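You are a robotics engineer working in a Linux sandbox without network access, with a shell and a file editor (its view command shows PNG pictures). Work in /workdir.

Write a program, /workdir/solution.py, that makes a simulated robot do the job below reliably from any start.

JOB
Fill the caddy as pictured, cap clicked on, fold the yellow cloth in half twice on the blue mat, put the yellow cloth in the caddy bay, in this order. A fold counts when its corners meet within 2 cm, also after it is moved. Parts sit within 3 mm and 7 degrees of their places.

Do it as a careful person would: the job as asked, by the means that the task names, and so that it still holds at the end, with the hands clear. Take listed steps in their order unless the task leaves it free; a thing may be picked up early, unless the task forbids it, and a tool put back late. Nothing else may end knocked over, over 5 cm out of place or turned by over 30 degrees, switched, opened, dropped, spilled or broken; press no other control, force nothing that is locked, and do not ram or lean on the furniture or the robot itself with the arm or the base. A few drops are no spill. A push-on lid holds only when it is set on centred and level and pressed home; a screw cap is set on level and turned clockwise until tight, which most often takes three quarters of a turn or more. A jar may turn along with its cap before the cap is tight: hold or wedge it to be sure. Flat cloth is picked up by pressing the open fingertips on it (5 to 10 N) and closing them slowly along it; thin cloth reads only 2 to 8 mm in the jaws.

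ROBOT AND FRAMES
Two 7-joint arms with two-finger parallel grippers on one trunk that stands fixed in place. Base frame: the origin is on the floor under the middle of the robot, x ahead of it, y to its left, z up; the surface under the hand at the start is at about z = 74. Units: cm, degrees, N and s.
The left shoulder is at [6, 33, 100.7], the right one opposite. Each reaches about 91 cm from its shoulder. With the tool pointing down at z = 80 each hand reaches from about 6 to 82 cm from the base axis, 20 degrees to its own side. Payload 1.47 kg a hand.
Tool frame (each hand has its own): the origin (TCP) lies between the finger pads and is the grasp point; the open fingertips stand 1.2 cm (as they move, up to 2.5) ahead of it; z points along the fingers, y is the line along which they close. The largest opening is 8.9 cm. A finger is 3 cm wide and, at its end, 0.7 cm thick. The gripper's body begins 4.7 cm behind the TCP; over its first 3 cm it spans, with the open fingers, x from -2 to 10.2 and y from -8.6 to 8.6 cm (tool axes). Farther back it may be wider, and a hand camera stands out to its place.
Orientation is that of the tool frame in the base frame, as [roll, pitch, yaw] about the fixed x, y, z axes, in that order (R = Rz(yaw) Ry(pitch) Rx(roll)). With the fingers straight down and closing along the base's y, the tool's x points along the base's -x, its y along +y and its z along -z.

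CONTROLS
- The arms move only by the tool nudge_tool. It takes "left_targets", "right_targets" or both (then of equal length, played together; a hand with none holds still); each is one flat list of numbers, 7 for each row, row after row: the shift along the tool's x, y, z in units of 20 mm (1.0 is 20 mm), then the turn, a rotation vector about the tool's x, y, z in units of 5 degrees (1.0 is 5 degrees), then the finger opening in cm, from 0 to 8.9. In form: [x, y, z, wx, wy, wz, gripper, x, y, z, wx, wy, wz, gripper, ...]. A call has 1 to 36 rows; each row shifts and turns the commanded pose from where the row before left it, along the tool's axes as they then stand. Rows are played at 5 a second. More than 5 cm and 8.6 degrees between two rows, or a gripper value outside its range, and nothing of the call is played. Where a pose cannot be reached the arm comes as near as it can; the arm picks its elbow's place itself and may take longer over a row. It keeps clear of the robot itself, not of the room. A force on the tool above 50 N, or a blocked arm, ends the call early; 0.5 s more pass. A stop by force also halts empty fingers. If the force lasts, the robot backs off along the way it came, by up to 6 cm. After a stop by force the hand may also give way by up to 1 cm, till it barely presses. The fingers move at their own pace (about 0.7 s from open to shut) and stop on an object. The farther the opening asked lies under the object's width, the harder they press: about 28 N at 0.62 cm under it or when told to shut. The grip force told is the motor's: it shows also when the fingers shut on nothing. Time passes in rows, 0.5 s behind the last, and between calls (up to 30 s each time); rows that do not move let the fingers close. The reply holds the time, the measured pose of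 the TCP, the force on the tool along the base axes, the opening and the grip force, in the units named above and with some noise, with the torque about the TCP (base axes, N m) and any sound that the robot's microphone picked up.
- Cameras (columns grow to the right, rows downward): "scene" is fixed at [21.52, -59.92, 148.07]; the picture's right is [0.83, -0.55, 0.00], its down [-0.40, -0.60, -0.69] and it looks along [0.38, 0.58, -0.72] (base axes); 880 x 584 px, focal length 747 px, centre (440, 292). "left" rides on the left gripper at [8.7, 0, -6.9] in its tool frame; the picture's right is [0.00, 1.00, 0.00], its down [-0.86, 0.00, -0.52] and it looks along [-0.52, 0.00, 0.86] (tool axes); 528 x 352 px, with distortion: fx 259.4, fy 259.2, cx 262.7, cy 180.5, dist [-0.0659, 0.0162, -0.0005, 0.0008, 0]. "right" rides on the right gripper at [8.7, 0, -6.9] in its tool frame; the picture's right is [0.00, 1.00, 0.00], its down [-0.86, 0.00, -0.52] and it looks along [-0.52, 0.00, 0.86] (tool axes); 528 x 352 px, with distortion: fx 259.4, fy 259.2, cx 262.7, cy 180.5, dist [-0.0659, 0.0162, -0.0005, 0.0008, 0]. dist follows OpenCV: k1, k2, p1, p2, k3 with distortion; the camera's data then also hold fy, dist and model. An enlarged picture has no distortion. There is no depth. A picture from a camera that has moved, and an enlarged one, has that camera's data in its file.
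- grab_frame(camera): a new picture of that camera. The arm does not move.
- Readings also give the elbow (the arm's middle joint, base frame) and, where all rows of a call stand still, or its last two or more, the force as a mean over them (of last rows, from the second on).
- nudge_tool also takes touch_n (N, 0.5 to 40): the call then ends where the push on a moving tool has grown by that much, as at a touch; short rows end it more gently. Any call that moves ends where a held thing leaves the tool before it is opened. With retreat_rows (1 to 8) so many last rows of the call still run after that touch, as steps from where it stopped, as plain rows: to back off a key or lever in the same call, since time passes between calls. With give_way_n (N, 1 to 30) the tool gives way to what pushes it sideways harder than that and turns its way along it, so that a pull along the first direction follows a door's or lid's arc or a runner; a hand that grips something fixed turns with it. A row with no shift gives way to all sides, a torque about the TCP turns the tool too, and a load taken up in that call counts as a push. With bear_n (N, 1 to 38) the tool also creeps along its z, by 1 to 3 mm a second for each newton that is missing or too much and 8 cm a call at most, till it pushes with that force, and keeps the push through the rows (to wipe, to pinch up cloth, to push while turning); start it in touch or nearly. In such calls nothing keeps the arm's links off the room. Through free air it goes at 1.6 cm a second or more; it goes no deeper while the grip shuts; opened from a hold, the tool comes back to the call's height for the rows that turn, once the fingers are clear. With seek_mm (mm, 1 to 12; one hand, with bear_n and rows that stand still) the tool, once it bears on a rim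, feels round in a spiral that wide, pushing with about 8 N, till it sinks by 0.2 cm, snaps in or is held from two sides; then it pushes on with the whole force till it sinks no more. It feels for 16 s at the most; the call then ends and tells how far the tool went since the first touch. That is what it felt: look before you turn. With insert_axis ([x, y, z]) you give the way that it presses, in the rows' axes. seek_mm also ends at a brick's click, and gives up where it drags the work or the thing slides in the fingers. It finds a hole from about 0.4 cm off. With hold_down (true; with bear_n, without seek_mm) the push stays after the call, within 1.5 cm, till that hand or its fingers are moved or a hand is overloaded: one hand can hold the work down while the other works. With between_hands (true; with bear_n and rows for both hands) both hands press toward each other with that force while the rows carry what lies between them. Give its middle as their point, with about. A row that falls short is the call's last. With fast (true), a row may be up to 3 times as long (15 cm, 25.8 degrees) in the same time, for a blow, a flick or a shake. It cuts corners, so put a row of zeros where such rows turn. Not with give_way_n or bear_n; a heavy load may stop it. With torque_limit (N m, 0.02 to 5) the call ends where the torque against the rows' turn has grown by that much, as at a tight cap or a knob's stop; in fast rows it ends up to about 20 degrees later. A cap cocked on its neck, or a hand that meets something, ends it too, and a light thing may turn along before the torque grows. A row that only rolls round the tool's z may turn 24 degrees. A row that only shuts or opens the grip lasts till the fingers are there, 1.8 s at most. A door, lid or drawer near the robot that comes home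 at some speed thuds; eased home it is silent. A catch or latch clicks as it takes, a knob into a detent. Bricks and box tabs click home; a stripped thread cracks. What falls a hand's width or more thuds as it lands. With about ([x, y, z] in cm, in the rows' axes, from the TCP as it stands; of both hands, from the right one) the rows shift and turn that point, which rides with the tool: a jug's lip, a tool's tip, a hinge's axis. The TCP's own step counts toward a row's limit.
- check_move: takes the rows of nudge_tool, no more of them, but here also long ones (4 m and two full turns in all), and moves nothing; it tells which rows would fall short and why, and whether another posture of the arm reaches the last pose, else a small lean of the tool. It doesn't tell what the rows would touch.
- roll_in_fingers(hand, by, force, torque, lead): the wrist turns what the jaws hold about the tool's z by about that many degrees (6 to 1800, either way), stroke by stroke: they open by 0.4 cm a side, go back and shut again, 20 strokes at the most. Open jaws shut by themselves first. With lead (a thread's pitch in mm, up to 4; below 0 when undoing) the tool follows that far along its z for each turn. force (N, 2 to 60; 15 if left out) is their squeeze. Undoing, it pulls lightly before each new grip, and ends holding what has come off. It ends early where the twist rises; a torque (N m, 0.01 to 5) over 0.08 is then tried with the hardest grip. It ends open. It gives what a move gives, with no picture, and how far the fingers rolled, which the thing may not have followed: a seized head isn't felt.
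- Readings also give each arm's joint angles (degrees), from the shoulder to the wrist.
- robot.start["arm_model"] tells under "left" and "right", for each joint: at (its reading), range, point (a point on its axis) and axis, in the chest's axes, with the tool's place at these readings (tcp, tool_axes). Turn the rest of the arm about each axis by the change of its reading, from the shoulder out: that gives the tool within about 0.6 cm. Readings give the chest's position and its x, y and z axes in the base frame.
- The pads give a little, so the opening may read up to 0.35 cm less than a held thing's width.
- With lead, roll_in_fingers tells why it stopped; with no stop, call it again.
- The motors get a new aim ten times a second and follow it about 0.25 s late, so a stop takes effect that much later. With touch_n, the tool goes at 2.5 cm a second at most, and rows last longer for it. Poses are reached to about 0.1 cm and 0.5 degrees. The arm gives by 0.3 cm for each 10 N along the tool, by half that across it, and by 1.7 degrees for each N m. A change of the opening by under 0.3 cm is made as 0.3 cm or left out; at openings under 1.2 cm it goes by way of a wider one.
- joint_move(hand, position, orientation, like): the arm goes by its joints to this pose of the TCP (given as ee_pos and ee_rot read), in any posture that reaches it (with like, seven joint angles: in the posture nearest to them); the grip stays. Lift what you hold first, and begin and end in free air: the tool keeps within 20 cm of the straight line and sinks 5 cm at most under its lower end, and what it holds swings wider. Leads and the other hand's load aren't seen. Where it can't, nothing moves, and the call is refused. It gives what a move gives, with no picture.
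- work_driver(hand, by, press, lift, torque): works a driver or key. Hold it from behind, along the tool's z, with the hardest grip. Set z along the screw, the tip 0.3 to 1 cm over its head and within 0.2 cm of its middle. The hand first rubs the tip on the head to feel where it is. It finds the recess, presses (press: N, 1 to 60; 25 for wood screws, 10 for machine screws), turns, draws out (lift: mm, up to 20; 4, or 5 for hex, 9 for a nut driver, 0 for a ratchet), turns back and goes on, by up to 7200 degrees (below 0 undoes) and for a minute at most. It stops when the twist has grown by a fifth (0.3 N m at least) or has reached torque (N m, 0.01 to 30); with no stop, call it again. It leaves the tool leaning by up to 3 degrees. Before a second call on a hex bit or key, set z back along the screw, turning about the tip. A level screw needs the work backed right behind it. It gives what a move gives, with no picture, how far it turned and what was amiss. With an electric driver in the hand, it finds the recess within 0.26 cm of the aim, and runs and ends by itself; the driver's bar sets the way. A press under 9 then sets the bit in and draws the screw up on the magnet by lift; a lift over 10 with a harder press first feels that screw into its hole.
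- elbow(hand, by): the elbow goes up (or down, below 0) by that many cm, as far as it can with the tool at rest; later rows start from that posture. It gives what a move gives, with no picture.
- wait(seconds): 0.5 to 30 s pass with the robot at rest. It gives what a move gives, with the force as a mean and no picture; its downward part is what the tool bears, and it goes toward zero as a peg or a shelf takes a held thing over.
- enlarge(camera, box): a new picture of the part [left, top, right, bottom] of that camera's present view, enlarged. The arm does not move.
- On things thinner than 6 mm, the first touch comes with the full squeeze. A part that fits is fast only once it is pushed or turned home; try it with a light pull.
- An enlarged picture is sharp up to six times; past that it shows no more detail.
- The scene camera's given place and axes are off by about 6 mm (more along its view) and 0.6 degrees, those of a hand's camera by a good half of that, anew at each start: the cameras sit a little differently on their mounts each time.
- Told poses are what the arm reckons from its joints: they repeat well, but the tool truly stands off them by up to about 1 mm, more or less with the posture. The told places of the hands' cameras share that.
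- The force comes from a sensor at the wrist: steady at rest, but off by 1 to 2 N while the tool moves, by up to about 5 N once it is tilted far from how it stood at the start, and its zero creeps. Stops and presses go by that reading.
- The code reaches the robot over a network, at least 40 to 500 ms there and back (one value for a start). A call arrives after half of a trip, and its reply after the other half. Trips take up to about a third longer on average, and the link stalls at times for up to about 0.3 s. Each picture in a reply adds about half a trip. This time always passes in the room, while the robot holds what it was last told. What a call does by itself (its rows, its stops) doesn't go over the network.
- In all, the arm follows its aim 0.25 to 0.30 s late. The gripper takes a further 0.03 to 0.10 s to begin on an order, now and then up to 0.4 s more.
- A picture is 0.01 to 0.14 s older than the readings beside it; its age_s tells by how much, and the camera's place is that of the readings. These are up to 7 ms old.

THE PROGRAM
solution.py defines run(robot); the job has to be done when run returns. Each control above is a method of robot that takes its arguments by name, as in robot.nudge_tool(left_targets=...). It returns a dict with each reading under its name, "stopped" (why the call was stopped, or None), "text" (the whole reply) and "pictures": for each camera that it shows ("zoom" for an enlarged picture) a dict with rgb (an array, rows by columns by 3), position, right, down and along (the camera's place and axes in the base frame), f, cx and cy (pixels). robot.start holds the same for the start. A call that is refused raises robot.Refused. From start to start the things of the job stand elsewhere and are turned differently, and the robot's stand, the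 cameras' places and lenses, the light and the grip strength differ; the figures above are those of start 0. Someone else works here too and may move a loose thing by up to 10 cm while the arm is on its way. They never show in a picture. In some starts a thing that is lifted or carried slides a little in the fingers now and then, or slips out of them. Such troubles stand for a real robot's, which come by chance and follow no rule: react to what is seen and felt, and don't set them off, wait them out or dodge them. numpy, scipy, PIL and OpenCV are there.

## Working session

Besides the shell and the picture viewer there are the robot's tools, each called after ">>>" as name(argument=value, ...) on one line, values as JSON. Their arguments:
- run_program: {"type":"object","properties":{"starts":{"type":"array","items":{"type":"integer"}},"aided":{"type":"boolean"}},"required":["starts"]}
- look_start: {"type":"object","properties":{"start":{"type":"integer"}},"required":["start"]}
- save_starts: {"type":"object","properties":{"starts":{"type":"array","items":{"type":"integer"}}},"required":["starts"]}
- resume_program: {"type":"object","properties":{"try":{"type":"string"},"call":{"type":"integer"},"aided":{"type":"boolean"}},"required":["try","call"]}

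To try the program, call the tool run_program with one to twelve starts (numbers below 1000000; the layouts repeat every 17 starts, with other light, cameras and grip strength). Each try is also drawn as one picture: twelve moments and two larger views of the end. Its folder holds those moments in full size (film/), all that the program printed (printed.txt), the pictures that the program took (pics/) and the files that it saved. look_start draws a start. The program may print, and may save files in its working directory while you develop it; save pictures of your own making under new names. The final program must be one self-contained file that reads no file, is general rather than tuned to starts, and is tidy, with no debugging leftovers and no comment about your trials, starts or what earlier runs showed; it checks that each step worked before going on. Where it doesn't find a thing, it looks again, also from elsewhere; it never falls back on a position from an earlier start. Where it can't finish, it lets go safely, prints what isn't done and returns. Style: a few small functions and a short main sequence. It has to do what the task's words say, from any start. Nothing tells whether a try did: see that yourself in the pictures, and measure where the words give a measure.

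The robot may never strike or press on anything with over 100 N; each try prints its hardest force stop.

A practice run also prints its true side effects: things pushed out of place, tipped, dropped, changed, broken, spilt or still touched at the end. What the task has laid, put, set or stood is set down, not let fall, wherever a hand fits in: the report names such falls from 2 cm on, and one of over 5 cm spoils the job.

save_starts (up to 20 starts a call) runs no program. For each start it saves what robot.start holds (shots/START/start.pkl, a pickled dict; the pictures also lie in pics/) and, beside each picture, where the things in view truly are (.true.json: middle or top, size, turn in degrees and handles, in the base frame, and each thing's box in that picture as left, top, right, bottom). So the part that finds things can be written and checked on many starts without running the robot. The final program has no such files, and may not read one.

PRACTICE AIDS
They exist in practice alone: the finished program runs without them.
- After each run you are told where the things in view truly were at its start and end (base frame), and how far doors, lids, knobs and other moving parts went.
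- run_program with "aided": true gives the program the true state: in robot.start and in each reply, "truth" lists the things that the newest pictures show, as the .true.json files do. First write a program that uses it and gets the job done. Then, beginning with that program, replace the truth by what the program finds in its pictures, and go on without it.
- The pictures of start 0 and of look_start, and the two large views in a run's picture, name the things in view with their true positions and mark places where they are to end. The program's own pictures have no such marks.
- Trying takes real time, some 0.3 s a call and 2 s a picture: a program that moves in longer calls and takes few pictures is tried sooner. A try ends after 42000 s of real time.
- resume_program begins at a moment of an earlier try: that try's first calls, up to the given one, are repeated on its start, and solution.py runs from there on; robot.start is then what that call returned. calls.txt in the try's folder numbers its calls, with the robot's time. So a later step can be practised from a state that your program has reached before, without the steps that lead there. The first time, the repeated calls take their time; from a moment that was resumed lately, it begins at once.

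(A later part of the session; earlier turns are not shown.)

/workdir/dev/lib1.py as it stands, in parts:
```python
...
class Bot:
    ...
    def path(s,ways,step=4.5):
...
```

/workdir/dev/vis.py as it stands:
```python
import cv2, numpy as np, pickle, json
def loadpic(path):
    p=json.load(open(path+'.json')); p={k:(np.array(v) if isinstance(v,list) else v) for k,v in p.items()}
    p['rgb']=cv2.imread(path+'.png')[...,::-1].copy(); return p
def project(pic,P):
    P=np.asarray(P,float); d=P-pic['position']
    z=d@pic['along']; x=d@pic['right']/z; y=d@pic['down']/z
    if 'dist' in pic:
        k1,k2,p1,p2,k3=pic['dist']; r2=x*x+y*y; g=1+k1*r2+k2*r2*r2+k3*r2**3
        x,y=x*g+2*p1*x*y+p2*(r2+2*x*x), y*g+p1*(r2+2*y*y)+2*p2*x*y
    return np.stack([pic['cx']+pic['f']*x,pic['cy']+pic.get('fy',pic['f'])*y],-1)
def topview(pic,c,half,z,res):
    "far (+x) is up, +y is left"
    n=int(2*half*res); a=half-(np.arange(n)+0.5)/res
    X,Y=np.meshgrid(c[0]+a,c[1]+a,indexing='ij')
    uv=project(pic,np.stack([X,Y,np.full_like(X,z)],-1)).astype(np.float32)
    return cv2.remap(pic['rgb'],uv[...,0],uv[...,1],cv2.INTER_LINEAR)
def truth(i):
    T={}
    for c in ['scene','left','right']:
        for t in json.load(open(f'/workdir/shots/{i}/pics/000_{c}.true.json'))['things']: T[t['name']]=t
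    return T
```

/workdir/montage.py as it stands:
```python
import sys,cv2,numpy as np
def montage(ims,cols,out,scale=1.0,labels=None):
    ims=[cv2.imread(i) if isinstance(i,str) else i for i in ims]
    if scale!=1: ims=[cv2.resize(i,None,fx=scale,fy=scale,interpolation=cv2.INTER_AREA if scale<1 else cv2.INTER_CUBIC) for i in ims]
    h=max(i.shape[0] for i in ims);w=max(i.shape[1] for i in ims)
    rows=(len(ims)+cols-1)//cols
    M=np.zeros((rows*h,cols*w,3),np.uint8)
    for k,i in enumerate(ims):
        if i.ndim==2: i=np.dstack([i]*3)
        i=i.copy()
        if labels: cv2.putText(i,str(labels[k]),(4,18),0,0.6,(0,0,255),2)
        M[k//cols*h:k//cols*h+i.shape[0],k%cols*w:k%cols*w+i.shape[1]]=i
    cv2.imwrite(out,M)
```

>>> run_program(starts=[0,2,3,6,10,11,14,16], aided=true)

```text
start 0: the program ran to its end; ended at 205 s after 85 calls; force stops 0; side effects: none; picture: runs/032_start0/film.png
truly, at the start (base frame, cm): white caddy middle [55.7, -9.9, 75.4], turned 7.0 degrees; screen spray middle [49.9, -32.0, 79.3], turned -61.0 degrees; dust brush middle [41.4, -20.9, 78.4], turned -99.0 degrees; swab tube middle [66.6, -30.2, 78.0], turned 61.0 degrees; cleaning putty pot middle [38.6, -13.2, 76.1], turned -60.0 degrees; spray cap middle [43.7, -30.2, 75.4], turned -171.0 degrees; yellow cloth middle [59.8, 38.2, 75.8], its own corners [[63.3, 43.2, 74.1], [55.2, 40.1, 74.1], [53.0, 28.9, 74.2], [70.9, 39.2, 74.1]], 27% lying open; blue mat top [55.2, 13.5, 74.1], turned -90.0 degrees; caddy bay top [56.1, -13.3, 74.5], turned 7.0 degrees; white charging lead middle [47.6, -41.5, 74.2]; wide white plug middle [59.0, -38.8, 74.4], turned -90.0 degrees
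truly, at the end (base frame, cm): white caddy middle [55.7, -9.9, 75.4], turned 7.0 degrees; screen spray middle [49.9, -32.0, 79.3], turned -61.0 degrees; dust brush middle [41.4, -20.9, 78.4], turned -99.0 degrees; swab tube middle [66.6, -30.2, 78.0], turned 61.0 degrees; cleaning putty pot middle [38.6, -13.2, 76.1], turned -60.0 degrees; spray cap middle [43.7, -30.2, 75.4], turned -171.0 degrees; yellow cloth middle [54.2, 20.6, 74.7], its own corners [[60.1, 31.7, 74.4], [64.9, 21.2, 75.5], [39.6, 16.1, 74.2], [41.3, 33.0, 74.3]], 58% lying open; blue mat top [55.2, 13.5, 74.1], turned -90.0 degrees; caddy bay top [56.1, -13.3, 74.5], turned 7.0 degrees; marker pen middle [19.0, 63.6, 86.9], turned 5.0 degrees; desk fan middle [17.1, 84.1, 105.9], turned -10.0 degrees

start 2: the program ran to its end; ended at 279 s after 109 calls; force stops 2, the hardest at 122 N; side effects: none; picture: runs/032_start2/film.png
truly, at the start (base frame, cm): white caddy middle [71.5, -26.7, 75.3], turned 90.0 degrees; screen spray middle [50.6, -35.0, 79.3], turned 127.0 degrees; dust brush middle [51.7, -14.4, 78.4], turned -119.0 degrees; swab tube middle [51.9, -19.1, 78.0], turned 110.0 degrees; cleaning putty pot middle [46.2, -15.1, 76.1], turned -90.0 degrees; spray cap middle [52.1, -25.4, 75.4], turned -150.0 degrees; yellow cloth middle [62.4, 31.7, 75.7], its own corners [[65.4, 38.8, 74.5], [58.8, 32.9, 74.1], [58.2, 20.0, 74.2], [72.8, 32.6, 74.1]], 25% lying open; blue mat top [60.2, 8.5, 74.1], turned -90.0 degrees; caddy bay top [75.0, -26.7, 74.4], turned 90.0 degrees; wide white plug middle [64.0, -43.8, 74.4], turned -90.0 degrees; white charging lead middle [52.6, -46.5, 74.2]; slim white plug middle [64.0, -49.2, 74.4], turned -90.0 degrees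; blue cased phone middle [78.2, -45.1, 78.9], turned -90.0 degrees; wide black plug middle [64.0, -54.8, 74.4], turned -90.0 degrees; black charging lead middle [52.6, -57.5, 74.2]; red cased phone middle [78.2, -55.5, 78.9], turned -90.0 degrees
truly, at the end (base frame, cm): white caddy middle [71.5, -26.7, 75.3], turned 90.0 degrees; screen spray middle [50.6, -35.0, 79.3], turned 127.0 degrees; dust brush middle [48.7, -18.3, 75.0], turned -32.0 degrees; swab tube middle [56.9, -21.8, 75.2], turned 1.0 degrees; cleaning putty pot middle [46.2, -15.1, 76.1], turned -90.0 degrees; spray cap middle [52.0, -28.8, 75.4], turned -151.0 degrees; yellow cloth middle [51.3, -5.0, 74.6], its own corners [[54.6, -11.7, 76.0], [58.7, -11.8, 75.5], [58.3, -13.6, 74.6], [57.6, -10.6, 76.2]], 28% lying open; blue mat top [60.2, 8.5, 74.1], turned -90.0 degrees; caddy bay top [75.0, -26.7, 74.4], turned 90.0 degrees; marker pen middle [24.0, 58.6, 86.9], turned 5.0 degrees; desk fan speed dial middle [20.8, 72.2, 90.7], turned to 0.0 degrees (shut 0.0, open 120.0); desk fan vanes middle [21.3, 75.0, 112.5], turned to 0.0 degrees (shut 0.0, open 180.0); desk fan middle [22.1, 79.1, 105.9], turned -10.0 degrees; caddy leaflet middle [89.0, 10.2, 87.3], turned -89.0 degrees
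truly, parts that move: desk fan speed dial turns from 0 (shut) to 120 (open) degrees: 0 at the start, 0 to 0 on the way, 0 at the end; desk fan vanes turns from 0 (shut) to 180 (open) degrees: 0 at the start, 0 to 0 on the way, 0 at the end

start 3: the program ran to its end; ended at 184 s after 76 calls; force stops 1, the hardest at 56 N; side effects: none; picture: runs/032_start3/film.png
truly, at the start (base frame, cm): white caddy middle [47.9, -19.4, 75.3], turned -88.0 degrees; screen spray middle [35.5, -35.0, 79.3], turned -30.0 degrees; dust brush middle [31.2, -22.0, 78.4], turned -90.0 degrees; swab tube middle [29.4, -14.8, 78.0], turned -55.0 degrees; cleaning putty pot middle [28.9, -27.8, 76.1], turned -117.0 degrees; spray cap middle [43.3, -35.9, 75.4], turned 68.0 degrees; yellow cloth middle [48.3, 37.9, 75.4], its own corners [[53.7, 42.8, 74.1], [44.8, 40.5, 74.1], [37.4, 30.2, 74.2], [58.9, 34.9, 74.1]], 29% lying open; blue mat top [45.2, 13.5, 74.1], turned -90.0 degrees; caddy bay top [44.4, -19.5, 74.4], turned -88.0 degrees; wide white plug middle [49.0, -38.8, 74.4], turned -90.0 degrees; white charging lead middle [37.6, -41.5, 74.2]; blue cased phone middle [63.2, -40.1, 78.9], turned -90.0 degrees; slim white plug middle [49.0, -44.2, 74.4], turned -90.0 degrees; caddy leaflet middle [74.9, 12.5, 87.3], turned -91.0 degrees; wide black plug middle [49.0, -49.8, 74.4], turned -90.0 degrees; black charging lead middle [37.6, -52.5, 74.2]
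truly, at the end (base frame, cm): white caddy middle [47.9, -19.4, 75.3], turned -88.0 degrees; screen spray middle [35.5, -35.0, 79.3], turned -30.0 degrees; dust brush middle [31.2, -22.0, 78.4], turned -90.0 degrees; swab tube middle [29.4, -14.8, 78.0], turned -55.0 degrees; cleaning putty pot middle [28.9, -27.8, 76.1], turned -117.0 degrees; yellow cloth middle [42.6, 7.0, 74.8], its own corners [[46.3, -4.2, 74.2], [49.1, -1.5, 74.4], [48.7, -2.1, 74.2], [51.6, 17.7, 74.2]], 33% lying open; blue mat top [45.2, 13.5, 74.1], turned -90.0 degrees; caddy bay top [44.4, -19.5, 74.4], turned -88.0 degrees; caddy leaflet middle [74.9, 12.5, 87.3], turned -91.0 degrees

start 6: the program ran to its end; ended at 223 s after 96 calls; force stops 2, the hardest at 52 N; side effects: none; picture: runs/032_start6/film.png
truly, at the start (base frame, cm): white caddy middle [66.6, -19.5, 75.4], turned -169.0 degrees; screen spray middle [61.3, -39.1, 79.3], turned 94.0 degrees; dust brush middle [51.4, -25.6, 78.4], turned -75.0 degrees; swab tube middle [43.9, -28.2, 78.0], turned -127.0 degrees; cleaning putty pot middle [46.3, -18.1, 76.1], turned -99.0 degrees; spray cap middle [54.3, -40.4, 75.4], turned -72.0 degrees; yellow cloth middle [56.4, 31.2, 75.6], its own corners [[56.1, 37.7, 74.4], [53.2, 29.9, 74.1], [57.8, 18.9, 74.7], [65.1, 39.0, 74.1]], 26% lying open; blue mat top [60.2, 8.5, 74.1], turned -90.0 degrees; caddy bay top [65.9, -16.1, 74.5], turned -169.0 degrees; white charging lead middle [52.6, -46.5, 74.2]
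truly, at the end (base frame, cm): white caddy middle [66.6, -19.5, 75.4], turned -169.0 degrees; dust brush middle [51.4, -25.6, 78.4], turned -75.0 degrees; swab tube middle [43.9, -28.2, 78.0], turned -127.0 degrees; cleaning putty pot middle [46.3, -18.1, 76.1], turned -99.0 degrees; yellow cloth middle [50.6, 2.0, 74.7], its own corners [[55.7, -5.2, 76.0], [57.7, -5.9, 74.2], [58.6, -4.9, 74.2], [53.2, -5.5, 77.1]], 28% lying open; blue mat top [60.2, 8.5, 74.1], turned -90.0 degrees; caddy bay top [65.9, -16.1, 74.5], turned -169.0 degrees; marker pen middle [24.0, 58.6, 86.9], turned 5.0 degrees; desk fan middle [22.1, 79.1, 105.9], turned -10.0 degrees; caddy leaflet middle [89.8, 6.5, 87.3], turned -90.0 degrees

start 10: the program ran to its end; ended at 247 s after 100 calls; force stops 0; side effects: none; picture: runs/032_start10/film.png
truly, at the start (base frame, cm): white caddy middle [59.7, -13.3, 75.3], turned -90.0 degrees; screen spray middle [46.5, -29.4, 79.3], turned 103.0 degrees; dust brush middle [40.1, -18.7, 78.4], turned -79.0 degrees; swab tube middle [42.2, -23.1, 78.0], turned 81.0 degrees; cleaning putty pot middle [40.8, -11.4, 76.1], turned -3.0 degrees; spray cap middle [39.2, -4.8, 75.4], turned 154.0 degrees; yellow cloth middle [53.9, 44.8, 75.7], its own corners [[57.8, 49.8, 74.1], [50.7, 47.4, 74.1], [44.6, 37.2, 74.2], [65.9, 43.9, 74.1]], 28% lying open; blue mat top [55.2, 18.5, 74.1], turned -90.0 degrees; caddy bay top [56.2, -13.3, 74.4], turned -90.0 degrees; white charging lead middle [47.6, -36.5, 74.2]; wide white plug middle [59.0, -33.8, 74.4], turned -90.0 degrees; slim white plug middle [59.0, -39.2, 74.4], turned -90.0 degrees; blue cased phone middle [73.2, -35.1, 78.9], turned -90.0 degrees
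truly, at the end (base frame, cm): white caddy middle [59.7, -13.3, 75.3], turned -90.0 degrees; screen spray middle [46.5, -29.4, 79.3], turned 103.0 degrees; dust brush middle [40.1, -18.7, 78.4], turned -79.0 degrees; swab tube middle [42.2, -23.1, 78.0], turned 81.0 degrees; cleaning putty pot middle [40.8, -11.4, 76.1], turned -3.0 degrees; spray cap middle [39.2, -4.8, 75.4], turned 154.0 degrees; yellow cloth middle [47.2, 12.4, 74.9], its own corners [[54.1, 4.8, 74.6], [52.4, 1.5, 74.5], [54.7, 2.6, 74.2], [53.0, 26.1, 75.2]], 36% lying open; blue mat top [55.2, 18.5, 74.1], turned -90.0 degrees; caddy bay top [56.2, -13.3, 74.4], turned -90.0 degrees; marker pen middle [19.0, 68.6, 86.9], turned 5.0 degrees; desk fan speed dial middle [15.8, 82.2, 90.7], turned to 0.0 degrees (shut 0.0, open 120.0)
truly, parts that move: desk fan speed dial turns from 0 (shut) to 120 (open) degrees: 0 at the start, 0 to 0 on the way, 0 at the end

start 11: the program ran to its end; ended at 203 s after 79 calls; force stops 0; side effects: none; picture: runs/032_start11/film.png
truly, at the start (base frame, cm): white caddy middle [74.7, -28.3, 75.3], turned -90.0 degrees; screen spray middle [62.8, -43.4, 79.3], turned -25.0 degrees; dust brush middle [56.2, -32.0, 78.4], turned -90.0 degrees; swab tube middle [53.4, -27.6, 78.0], turned 25.0 degrees; cleaning putty pot middle [55.0, -21.2, 76.1], turned -150.0 degrees; spray cap middle [55.0, -37.2, 75.4], turned -67.0 degrees; yellow cloth middle [73.0, 25.7, 75.7], its own corners [[73.8, 33.2, 74.1], [68.7, 26.3, 74.1], [68.9, 14.8, 74.2], [82.0, 29.2, 74.1]], 26% lying open; blue mat top [70.2, 3.5, 74.1], turned -90.0 degrees; caddy bay top [71.2, -28.3, 74.4], turned -90.0 degrees; white charging lead middle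 [62.6, -51.5, 74.2]; wide white plug middle [74.0, -48.8, 74.4], turned -90.0 degrees; marker pen middle [34.0, 53.6, 86.9], turned 5.0 degrees; slim white plug middle [74.0, -54.2, 74.4], turned -90.0 degrees
truly, at the end (base frame, cm): white caddy middle [74.7, -28.3, 75.3], turned -90.0 degrees; screen spray middle [62.8, -43.4, 79.3], turned -25.0 degrees; dust brush middle [56.2, -32.0, 78.4], turned -90.0 degrees; swab tube middle [53.4, -27.6, 78.0], turned 25.0 degrees; cleaning putty pot middle [55.0, -21.2, 76.1], turned -150.0 degrees; spray cap middle [55.0, -37.2, 75.4], turned -67.0 degrees; yellow cloth middle [67.0, 0.1, 74.5], its own corners [[51.9, 14.1, 74.2], [75.7, 14.0, 75.1], [74.6, -14.3, 74.3], [56.6, -13.2, 74.2]], 81% lying open; blue mat top [70.2, 3.5, 74.1], turned -90.0 degrees; caddy bay top [71.2, -28.3, 74.4], turned -90.0 degrees; marker pen middle [34.0, 53.6, 86.9], turned 5.0 degrees; desk fan speed dial middle [30.8, 67.2, 90.7], turned to 0.0 degrees (shut 0.0, open 120.0); ink pad middle [15.0, 58.6, 86.8], turned 0.0 degrees; desk fan middle [32.1, 74.1, 105.9], turned -10.0 degrees
truly, parts that move: desk fan speed dial turns from 0 (shut) to 120 (open) degrees: 0 at the start, 0 to 0 on the way, 0 at the end

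start 14: the program ran to its end; ended at 207 s after 84 calls; force stops 1, the hardest at 53 N; side effects: none; picture: runs/032_start14/film.png
truly, at the start (base frame, cm): white caddy middle [74.7, -18.3, 75.3], turned -90.0 degrees; screen spray middle [72.1, -32.1, 79.3], turned -104.0 degrees; dust brush middle [54.4, -22.4, 78.4], turned -67.0 degrees; swab tube middle [55.6, -17.7, 78.0], turned -111.0 degrees; cleaning putty pot middle [55.2, -10.3, 76.1], turned -42.0 degrees; spray cap middle [57.3, -30.6, 75.4], turned -116.0 degrees; yellow cloth middle [66.6, 41.5, 75.8], its own corners [[69.8, 47.5, 74.5], [62.2, 43.2, 74.1], [60.1, 30.7, 76.1], [78.1, 41.8, 74.2]], 27% lying open; blue mat top [70.2, 13.5, 74.1], turned -90.0 degrees; caddy bay top [71.2, -18.3, 74.4], turned -90.0 degrees
truly, at the end (base frame, cm): white caddy middle [70.4, -23.1, 75.3], turned -165.0 degrees; screen spray middle [72.0, -39.1, 79.3], turned -24.0 degrees; dust brush middle [54.4, -22.4, 78.4], turned -67.0 degrees; swab tube middle [55.6, -17.7, 78.0], turned -111.0 degrees; cleaning putty pot middle [55.2, -10.3, 76.1], turned -42.0 degrees; spray cap middle [57.3, -30.6, 75.4], turned -116.0 degrees; yellow cloth middle [71.8, -18.6, 75.2], its own corners [[66.4, -25.2, 77.1], [64.6, -24.6, 74.5], [67.3, -25.3, 74.5], [68.1, -24.8, 76.3]], 24% lying open; blue mat top [70.2, 13.5, 74.1], turned -90.0 degrees; caddy bay top [69.5, -19.7, 74.4], turned -165.0 degrees; wide white plug middle [74.4, -41.2, 74.4], turned -95.0 degrees; white charging lead middle [62.8, -42.0, 74.2]; desk fan vanes middle [31.3, 80.0, 112.5], turned to 0.0 degrees (shut 0.0, open 180.0); slim white plug middle [74.0, -44.2, 74.4], turned -90.0 degrees; blue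 cased phone middle [88.2, -40.1, 78.9], turned -90.0 degrees; desk fan middle [32.1, 84.1, 105.9], turned -10.0 degrees; wide black plug middle [74.0, -49.8, 74.4], turned -90.0 degrees
truly, parts that move: desk fan vanes turns from 0 (shut) to 180 (open) degrees: 0 at the start, 0 to 0 on the way, 0 at the end

start 16: the program ran to its end; ended at 237 s after 97 calls; force stops 0; side effects: none; picture: runs/032_start16/film.png
truly, at the start (base frame, cm): white caddy middle [67.2, -6.1, 75.4], turned -1.0 degrees; screen spray middle [49.5, -29.3, 79.3], turned -112.0 degrees; dust brush middle [43.5, -14.9, 78.4], turned -113.0 degrees; swab tube middle [49.6, -15.7, 78.0], turned 63.0 degrees; cleaning putty pot middle [47.7, -4.4, 76.1], turned -67.0 degrees; spray cap middle [64.8, -27.1, 75.4], turned 135.0 degrees; yellow cloth middle [61.5, 50.0, 75.7], its own corners [[63.6, 56.7, 74.1], [58.1, 50.5, 74.1], [56.8, 38.8, 74.3], [72.3, 53.2, 74.1]], 26% lying open; blue mat top [60.2, 18.5, 74.1], turned -90.0 degrees; caddy bay top [67.1, -9.6, 74.5], turned -1.0 degrees; white charging lead middle [52.6, -36.5, 74.2]; caddy leaflet middle [89.8, 16.5, 87.3], turned -90.0 degrees; wide white plug middle [64.0, -33.8, 74.4], turned -90.0 degrees; slim white plug middle [64.0, -39.2, 74.4], turned -90.0 degrees; black charging lead middle [52.6, -47.5, 74.2]
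truly, at the end (base frame, cm): white caddy middle [67.2, -6.1, 75.4], turned -1.0 degrees; screen spray middle [49.5, -29.3, 79.3], turned -112.0 degrees; dust brush middle [43.5, -14.9, 78.4], turned -113.0 degrees; swab tube middle [49.6, -15.7, 78.0], turned 63.0 degrees; cleaning putty pot middle [47.7, -4.4, 76.1], turned -67.0 degrees; spray cap middle [64.8, -27.1, 75.4], turned 135.0 degrees; yellow cloth middle [51.4, 23.7, 74.8], its own corners [[57.5, 17.8, 76.1], [58.8, 16.6, 74.2], [56.6, 16.0, 74.5], [57.6, 17.2, 75.6]], 26% lying open; blue mat top [60.2, 18.5, 74.1], turned -90.0 degrees; caddy bay top [67.1, -9.6, 74.5], turned -1.0 degrees; marker pen middle [24.0, 68.6, 86.9], turned 5.0 degrees; desk fan speed dial middle [20.9, 82.2, 90.7], turned to 0.0 degrees (shut 0.0, open 120.0); ink pad middle [5.0, 73.6, 86.8], turned 0.0 degrees; caddy leaflet middle [89.8, 16.5, 87.3], turned -90.0 degrees
truly, parts that move: desk fan speed dial turns from 0 (shut) to 120 (open) degrees: 0 at the start, 0 to 0 on the way, 0 at the end
```

```bash
cd /workdir; for s in 2 14; do echo "=== $s"; grep -v "note" runs/032_start$s/log.txt | cut -c1-200; done; grep -h -E "note|CAL" runs/032_start{0,3,11}/log.txt | cut -c1-150
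```

```text
=== 2
CAL [ 71.39 -27.03  86.27  -0.15  -0.1    0.26  -0.03  -0.34   0.08   1.1   -3.41] 0.9337349397590362
MAT [60.12  7.88] [[60.2, 8.5, 74.1], -90.0, None] [[71.5, -26.7, 75.3], 90.0, 0]
  SEE [65.23 31.17] area 196 w 21.23 d 15.34 full 0.601 turn 4.4 |65.4,38.8,0.5 58.8,32.9,0.1 58.2,20.0,0.2 72.8,32.6,0.1| gap 20.1/20.1 45.4
DRAG [60.63 22.86] 1.643626600956797 [41.62 -9.62]
  SEE [48.92  8.28] area 306 w 31.87 d 15.75 full 0.609 turn 8.2 |39.4,22.6,0.1 46.8,16.2,0.2 44.6,-9.5,0.2 57.7,6.4,0.3| gap 32.5/32.5 62.1
SPREAD [54.5   5.75] 67.70630395021962 [44.94 -5.58] 21.181209849133346 14.827572865570168
  pinched [0.28, 0.73] [array([67.5 ,  0.04,  0.09]), array([21.  ,  0.04, -0.09])]
  taut 14.329999999999998 |45.5,14.8,3.0 43.6,-2.8,3.2 52.0,-0.7,25.1 44.9,14.2,27.0| gap 17.7/29.3
  SEE [54.55  3.86] area 476 w 20.62 d 26.54 full 0.870 turn -2.2 |41.2,13.8,0.2 41.3,-2.8,0.4 65.6,2.2,0.7 67.9,14.1,0.2| gap 31.5/31.5 96.8
SPREAD [44.49 12.48] 92.40371838695161 [43.71 -1.02] 76.47241822073602 13.522426465664312
  pinched [0.28, 0.31] [array([92.  ,  0.52, -0.68]), array([74.11, -0.61,  1.52])]
  taut 13.099999999999998 |44.9,13.1,26.6 44.1,-4.4,26.9 43.0,-5.0,2.8 42.4,15.1,3.5| gap 20.1/30.5
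  SEE [54.74  5.14] area 474 w 23.15 d 26.88 full 0.762 turn 1.3 |65.4,13.3,0.4 66.5,-5.5,0.4 43.0,-7.6,0.2 43.2,16.0,0.2| gap 31.7/31.7 130.8
SPREAD [46.54 14.61] 89.85737300115316 [45.02 -4.79] 84.32131371348063 19.451716576752595
  pinched [0.36, 0.31] [array([89.9,  0.2, -0.2]), array([84.3 ,  0.29, -0.13])]
  taut 23.82 |45.0,20.8,5.4 43.7,-6.4,3.1 44.6,-9.4,28.1 43.3,19.0,27.7| gap 30.2/37.8
  SEE [56.87  6.71] area 684 w 29.54 d 25.52 full 0.908 turn -9.2 |45.9,22.9,0.2 42.8,-6.5,0.4 65.9,-9.3,0.3 65.7,19.0,0.6| gap 37.9/37.9 167.9
SPREAD [49.19 20.93] 79.49795113454027 [44.88 -4.24] 81.11351249124638 25.53638073306896
  pinched [0.28, 0.28] [array([79.6 , -0.1 ,  0.02]), array([81.  ,  0.1 , -0.02])]
  taut 25.34 |44.4,19.4,27.2 44.6,-10.5,28.6 45.2,-8.9,2.1 45.5,19.8,3.4| gap 30.3/39.4
  SEE [54.95  4.96] area 761 w 29.64 d 26.49 full 0.969 turn -6.2 |66.3,19.1,0.4 65.9,-10.2,0.4 41.4,-9.1,0.2 42.5,20.0,0.2| gap 38.2/38.2 202.7
FOLD1 {'left': Pinch(spot=array([58.14, 17.66]), along=array([0.08, 1.  ])), 'right': Pinch(spot=array([55.42, -7.88]), along=array([0.11, 0.99]))}
  pinched [0.36, 0.28] [array([85.5 , -0.01, -0.1 ]), array([83.6 ,  0.09, -0.11])]
  SEE [51.46  5.13] area 432 w 30.93 d 15.42 full 0.907 turn -3.4 |56.6,20.8,0.3 57.6,-8.7,2.1 57.8,-10.5,0.7 59.5,19.0,0.2| gap 31.3/31.3 234.2
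FOLD2 [54.79 20.22] [ 52.96 -10.14]
  scooped 0.84 -0.6602272868150469 [-0.5 15.5 31.4] |57.0,16.8,0.4 57.9,-7.7,2.1 58.1,-9.6,0.7 58.9,17.0,1.4| gap 26.6/26.6
  raised 0.56 [54.54 16.16 76.75] |56.2,15.9,0.5 57.9,-7.8,2.1 58.2,-9.6,0.7 58.1,16.7,0.8| gap 26.3/26.3
  laid [53.28 -4.16 77.39] 0.36 |55.0,-4.1,1.1 58.4,-8.2,2.0 58.5,-10.0,0.7 57.1,-3.7,1.9| gap 6.9/6.9
  opened |55.7,-3.5,1.9 58.3,-8.1,2.1 58.5,-9.9,0.7 56.9,-4.7,2.9| gap 7.0/7.1
  combed |54.7,-12.7,1.4 58.3,-11.7,1.8 58.2,-13.5,0.6 57.0,-11.4,2.1| gap 3.7/3.8
  SEE [50.64 -5.63] area 228 w 15.38 d 16.46 full 0.902 turn -11.5 |54.7,-12.5,1.6 58.3,-11.6,1.9 58.2,-13.5,0.5 57.1,-11.3,2.1| gap 3.7/3.8 261.9
BAY [ 52.12 -13.02]
   !! 264.9 stopped in row 8 (right hand): the force on the tool passed its limit at 56 N (the readings are from after the
   !! 269.0 stopped in row 9 (right hand): the force on the tool passed its limit at 122 N (the readings are from after th
  scooped 1.76 0.5705968644281649 [0.  0.7 2.9] |54.7,-10.4,0.7 58.3,-11.7,1.9 58.3,-13.5,0.6 56.7,-10.1,2.4| gap 4.8/4.8
  raised 0.11 [ 52.55 -10.15  77.52] |54.8,-10.3,1.4 58.4,-11.8,1.9 58.3,-13.5,0.5 57.0,-10.2,2.4| gap 4.7/4.8
  SEE [53.13 -0.94] area 84 w 9.44 d 15.44 full 0.580 turn -9.6 |54.6,-11.7,2.0 58.7,-11.8,1.5 58.3,-13.6,0.6 57.6,-10.6,2.2| gap 4.2/4.4 275.0
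  SEE [50.63 -5.49] area 225 w 15.38 d 16.44 full 0.890 turn -10.0 |54.6,-11.7,2.0 58.7,-11.8,1.5 58.3,-13.6,0.6 57.6,-10.6,2.2| gap 4.2/4.4 278.2
=== 14
CAL [ 74.72 -18.3  -89.9    0.    -0.     0.11  -0.12   0.42   0.11  -0.1    0.05] 0.9829317269076304
MAT [69.88 13.38] [[70.2, 13.5, 74.1], -90.0, None] [[74.7, -18.3, 75.3], -90.0, 0]
  SEE [69.18 38.22] area 198 w 18.44 d 17.45 full 0.616 turn -8.6 |69.8,47.5,0.5 62.2,43.2,0.1 60.1,30.7,2.1 78.1,41.8,0.2| gap 21.1/21.2 43.2
DRAG [63.75 32.67] -8.154220958111964 [51.38 -4.12]
  SEE [60.08 12.68] area 370 w 30.28 d 20.17 full 0.606 turn 11.4 |57.4,26.8,0.2 50.9,22.6,0.2 53.2,-4.4,0.2 70.9,13.0,0.4| gap 31.5/31.5 57.8
SPREAD [67.57 13.25] 57.18741920272638 [55.47 -0.79] 14.985039517982099 18.53366550419943
  pinched [0.29, 0.36] [array([57.3 ,  0.44, -0.05]), array([15.5 ,  0.31,  0.4 ])]
  taut 18.04 |54.0,22.3,3.2 55.5,-0.2,3.8 55.6,-2.1,27.7 55.1,21.9,27.0| gap 24.5/34.6
  SEE [66.3  10.51] area 674 w 25.55 d 29.75 full 0.886 turn 2.9 |52.2,23.0,0.2 53.8,-3.2,0.3 80.5,-1.7,0.4 80.9,21.8,0.2| gap 37.6/37.6 90.9
SPREAD [54.97 20.7 ] 88.17373799530776 [56.04 -0.89] 104.51064056237301 21.613136860886925
  pinched [0.36, 0.29] [array([88.2 , -0.01, -0.2 ]), array([105.  ,   0.19,   0.05])]
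  taut 24.87 |53.9,25.6,27.0 53.8,-3.9,27.2 56.1,-4.2,3.6 54.8,24.5,3.2| gap 29.9/38.0
  SEE [66.42 10.08] area 755 w 29.39 d 26.38 full 0.974 turn 2.9 |76.2,25.4,0.4 77.5,-3.4,0.8 53.8,-5.5,0.4 52.6,24.1,0.2| gap 38.2/38.2 124.1
FOLD1 {'left': Pinch(spot=array([67.59, 23.1 ]), along=array([-0.07,  1.  ])), 'right': Pinch(spot=array([68.64, -2.72]), along=array([-0.05,  1.  ]))}
  pinched [0.29, 0.33] [array([93.5 ,  0.21, -0.19]), array([93.1 , -0.49,  9.09])]
  SEE [61.01 10.62] area 427 w 29.90 d 14.65 full 0.974 turn 0.4 |68.3,25.6,0.4 68.1,-3.6,0.3 67.7,-4.5,0.2 68.0,25.1,0.3| gap 30.1/30.1 152.6
FOLD2 [62.91 25.4 ] [63.18 -4.24]
  scooped 1.0 -0.7402272868150452 [-2.4 15.7 29.3] |67.9,25.0,0.2 68.5,-2.1,0.3 68.1,-3.0,0.2 68.0,24.4,0.9| gap 28.0/28.0
  raised 0.92 [62.88 21.34 76.77] |67.0,23.8,0.2 68.5,-2.9,0.3 68.1,-3.8,0.2 67.1,23.2,0.9| gap 27.6/27.6
  laid [62.99  1.7  76.97] 0.4 |67.6,3.2,1.8 68.2,-5.7,0.3 67.8,-6.6,0.2 67.3,3.3,1.5| gap 9.9/10.0
  opened |68.0,0.4,3.3 68.3,-4.8,0.3 67.9,-5.7,0.2 67.2,2.8,2.9| gap 8.5/8.9
  combed |67.8,-6.8,3.7 67.5,-8.6,0.3 67.9,-8.6,0.1 67.4,-4.6,2.8| gap 4.0/4.9
  SEE [61.19 -2.52] area 190 w 13.78 d 15.05 full 0.919 turn -1.8 |67.9,-7.3,3.7 67.2,-8.7,0.3 67.8,-8.7,0.1 67.7,-6.3,2.5| gap 2.5/3.9 181.8
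BAY [63.21 -9.12]
   !! 189.0 stopped in row 12 (right hand): the force on the tool passed its limit at 53 N (the readings are from after th
  scooped 2.08 -1.0294031355718294 [-0.3  2.1  3.1] |67.5,-6.1,4.2 67.6,-7.3,0.8 68.1,-7.1,0.3 67.1,-5.9,2.9| gap 1.6/4.1
  raised 1.0 [63.87 -7.22 77.48] |67.4,-6.8,4.4 67.5,-7.2,1.1 68.0,-7.0,0.6 67.0,-6.4,3.1| gap 1.2/3.9
  over [ 78.74 -20.29  90.03] |78.8,-24.1,16.5 78.2,-23.3,13.1 79.0,-24.3,12.8 79.5,-23.7,15.3| gap 1.4/3.7
  laid [ 67.49 -20.61  77.82] [-89.5   0.   -0.1] |67.7,-24.4,4.4 66.3,-23.7,1.3 66.8,-24.7,0.7 68.0,-24.1,3.1| gap 1.7/3.8
  SEE [ 71.33 -18.19] area 189 w 15.45 d 14.82 full 0.824 turn 4.9 |66.4,-25.2,3.1 64.6,-24.6,0.5 67.3,-25.3,0.5 68.1,-24.8,2.3| gap 3.5/3.9 207.3
CAL [55.49 -9.95  4.25  0.29  0.76  0.43 -0.21 -0.07 -0.02  0.95 -3.21] 0.9487951807228915
  note putty pot [1.3  1.3  1.29 1.3  1.26 1.15] [ 39.25 -12.4   74.  ] [[38.6, -13.2, 76.1], -60.0, 0]
  note swab tube [1.14 1.08 1.18 0.   0.81 1.12] [ 66.41 -31.2   74.  ] [[66.6, -30.2, 78.0], 61.0, 0]
  note dust brush [1.27 1.25 1.26 1.28 1.11 1.01] [ 40.59 -20.14  74.  ] [[41.4, -20.9, 78.4], -99.0, 0]
  note screen spray [1.03 1.03 1.18 0.   1.18 1.22] [ 48.49 -31.54  74.  ] [[49.9, -32.0, 79.3], -61.0, 0]
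  note spray cap [1.3  1.29 1.3  0.91 1.3  0.88] [ 43.39 -29.66  74.  ] [[43.7, -30.2, 75.4], -171.0, 0]
CAL [ 47.95 -19.34 -87.6   -0.46  -0.25  -0.03  -0.02  -0.12   0.25   0.11   0.13] 0.9779116465863454
  note putty pot [1.28 1.26 1.29 1.28 1.24 1.22] [ 28.93 -27.7   74.  ] [[28.9, -27.8, 76.1], -117.0, 0]
  note swab tube [1.22 1.19 1.22 1.22 1.26 1.2 ] [ 29.43 -14.7   74.  ] [[29.4, -14.8, 78.0], -55.0, 0]
  note dust brush [1.22 1.23 1.21 1.28 1.28 1.22] [ 31.19 -21.94  74.  ] [[31.2, -22.0, 78.4], -90.0, 0]
  note screen spray [0.99 1.05 1.06 1.14 1.15 1.15] [ 35.55 -34.86  74.  ] [[35.5, -35.0, 79.3], -30.0, 0]
  note spray cap [1.23 1.23 1.24 1.04 1.05 1.27] [ 43.29 -35.88  74.  ] [[43.3, -35.9, 75.4], 68.0, 0]
CAL [ 74.71 -28.25 -90.03  -0.61  -0.24  -0.19  -0.35  -0.33  -0.17  -0.12  -0.21] 0.9929718875502008
  note putty pot [1.3  1.3  1.3  1.14 0.64 0.89] [ 54.99 -21.02  74.  ] [[55.0, -21.2, 76.1], -150.0, 0]
  note swab tube [1.12 1.2  1.13 1.27 1.27 0.74] [ 53.41 -27.58  74.  ] [[53.4, -27.6, 78.0], 25.0, 0]
  note dust brush [1.27 1.27 1.2  1.22 1.26 1.27] [ 56.19 -31.88  74.  ] [[56.2, -32.0, 78.4], -90.0, 0]
  note screen spray [1.09 1.14 1.07 1.12 1.13 1.14] [ 62.85 -43.3   74.  ] [[62.8, -43.4, 79.3], -25.0, 0]
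  note spray cap [1.27 1.29 1.29 1.3  1.3  1.23] [ 54.99 -37.24  74.  ] [[55.0, -37.2, 75.4], -67.0, 0]
```

```bash
cd /workdir; cat > dev/seq.py <<'E'
import sys,glob,re; sys.path.insert(0,'/workdir'); sys.path.insert(0,'/workdir/dev')
from vis import *
from montage import montage
# usage: seq.py run starts first cols px : top views of the cloth pictures
run=sys.argv[1]; cols=int(sys.argv[4]); first=int(sys.argv[3]); px=int(sys.argv[5]); ims=[];lab=[]
for s in sys.argv[2].split(','):
    d=f'/workdir/runs/{run}_start{s}'; fs=[f for f in sorted(glob.glob(d+'/pics/*.png')) if '/000_' not in f]
    see=re.findall(r'SEE \[\s*(\S+)\s+(\S+?)\s*\]',open(d+'/log.txt').read())
    k=max(i for i,f in enumerate(fs) if f.endswith('left.png') and (i==0 or not fs[i-1].endswith('left.png')) and i<len(fs)-len(see)+1) if len(sys.argv)<7 else len(fs)-len(see)
    row=[(f,c) for f,c in zip(fs[k:],see)][first:][:cols]
    for f,c in row: ims.append(topview(loadpic(f[:-4]),np.array(c,float),19,74.2,px/38)[...,::-1].copy()); lab.append(s+':'+f.split('/')[-1][:3])
    for _ in range(cols-len(row)): ims.append(ims[-1]*0); lab.append('')
montage(ims,cols,'/workdir/tmp/m.png',1,lab)
E
python3 dev/seq.py 032 0,2,3,6,10,11,14,16 0 9 210
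```

```text
(no output)
```

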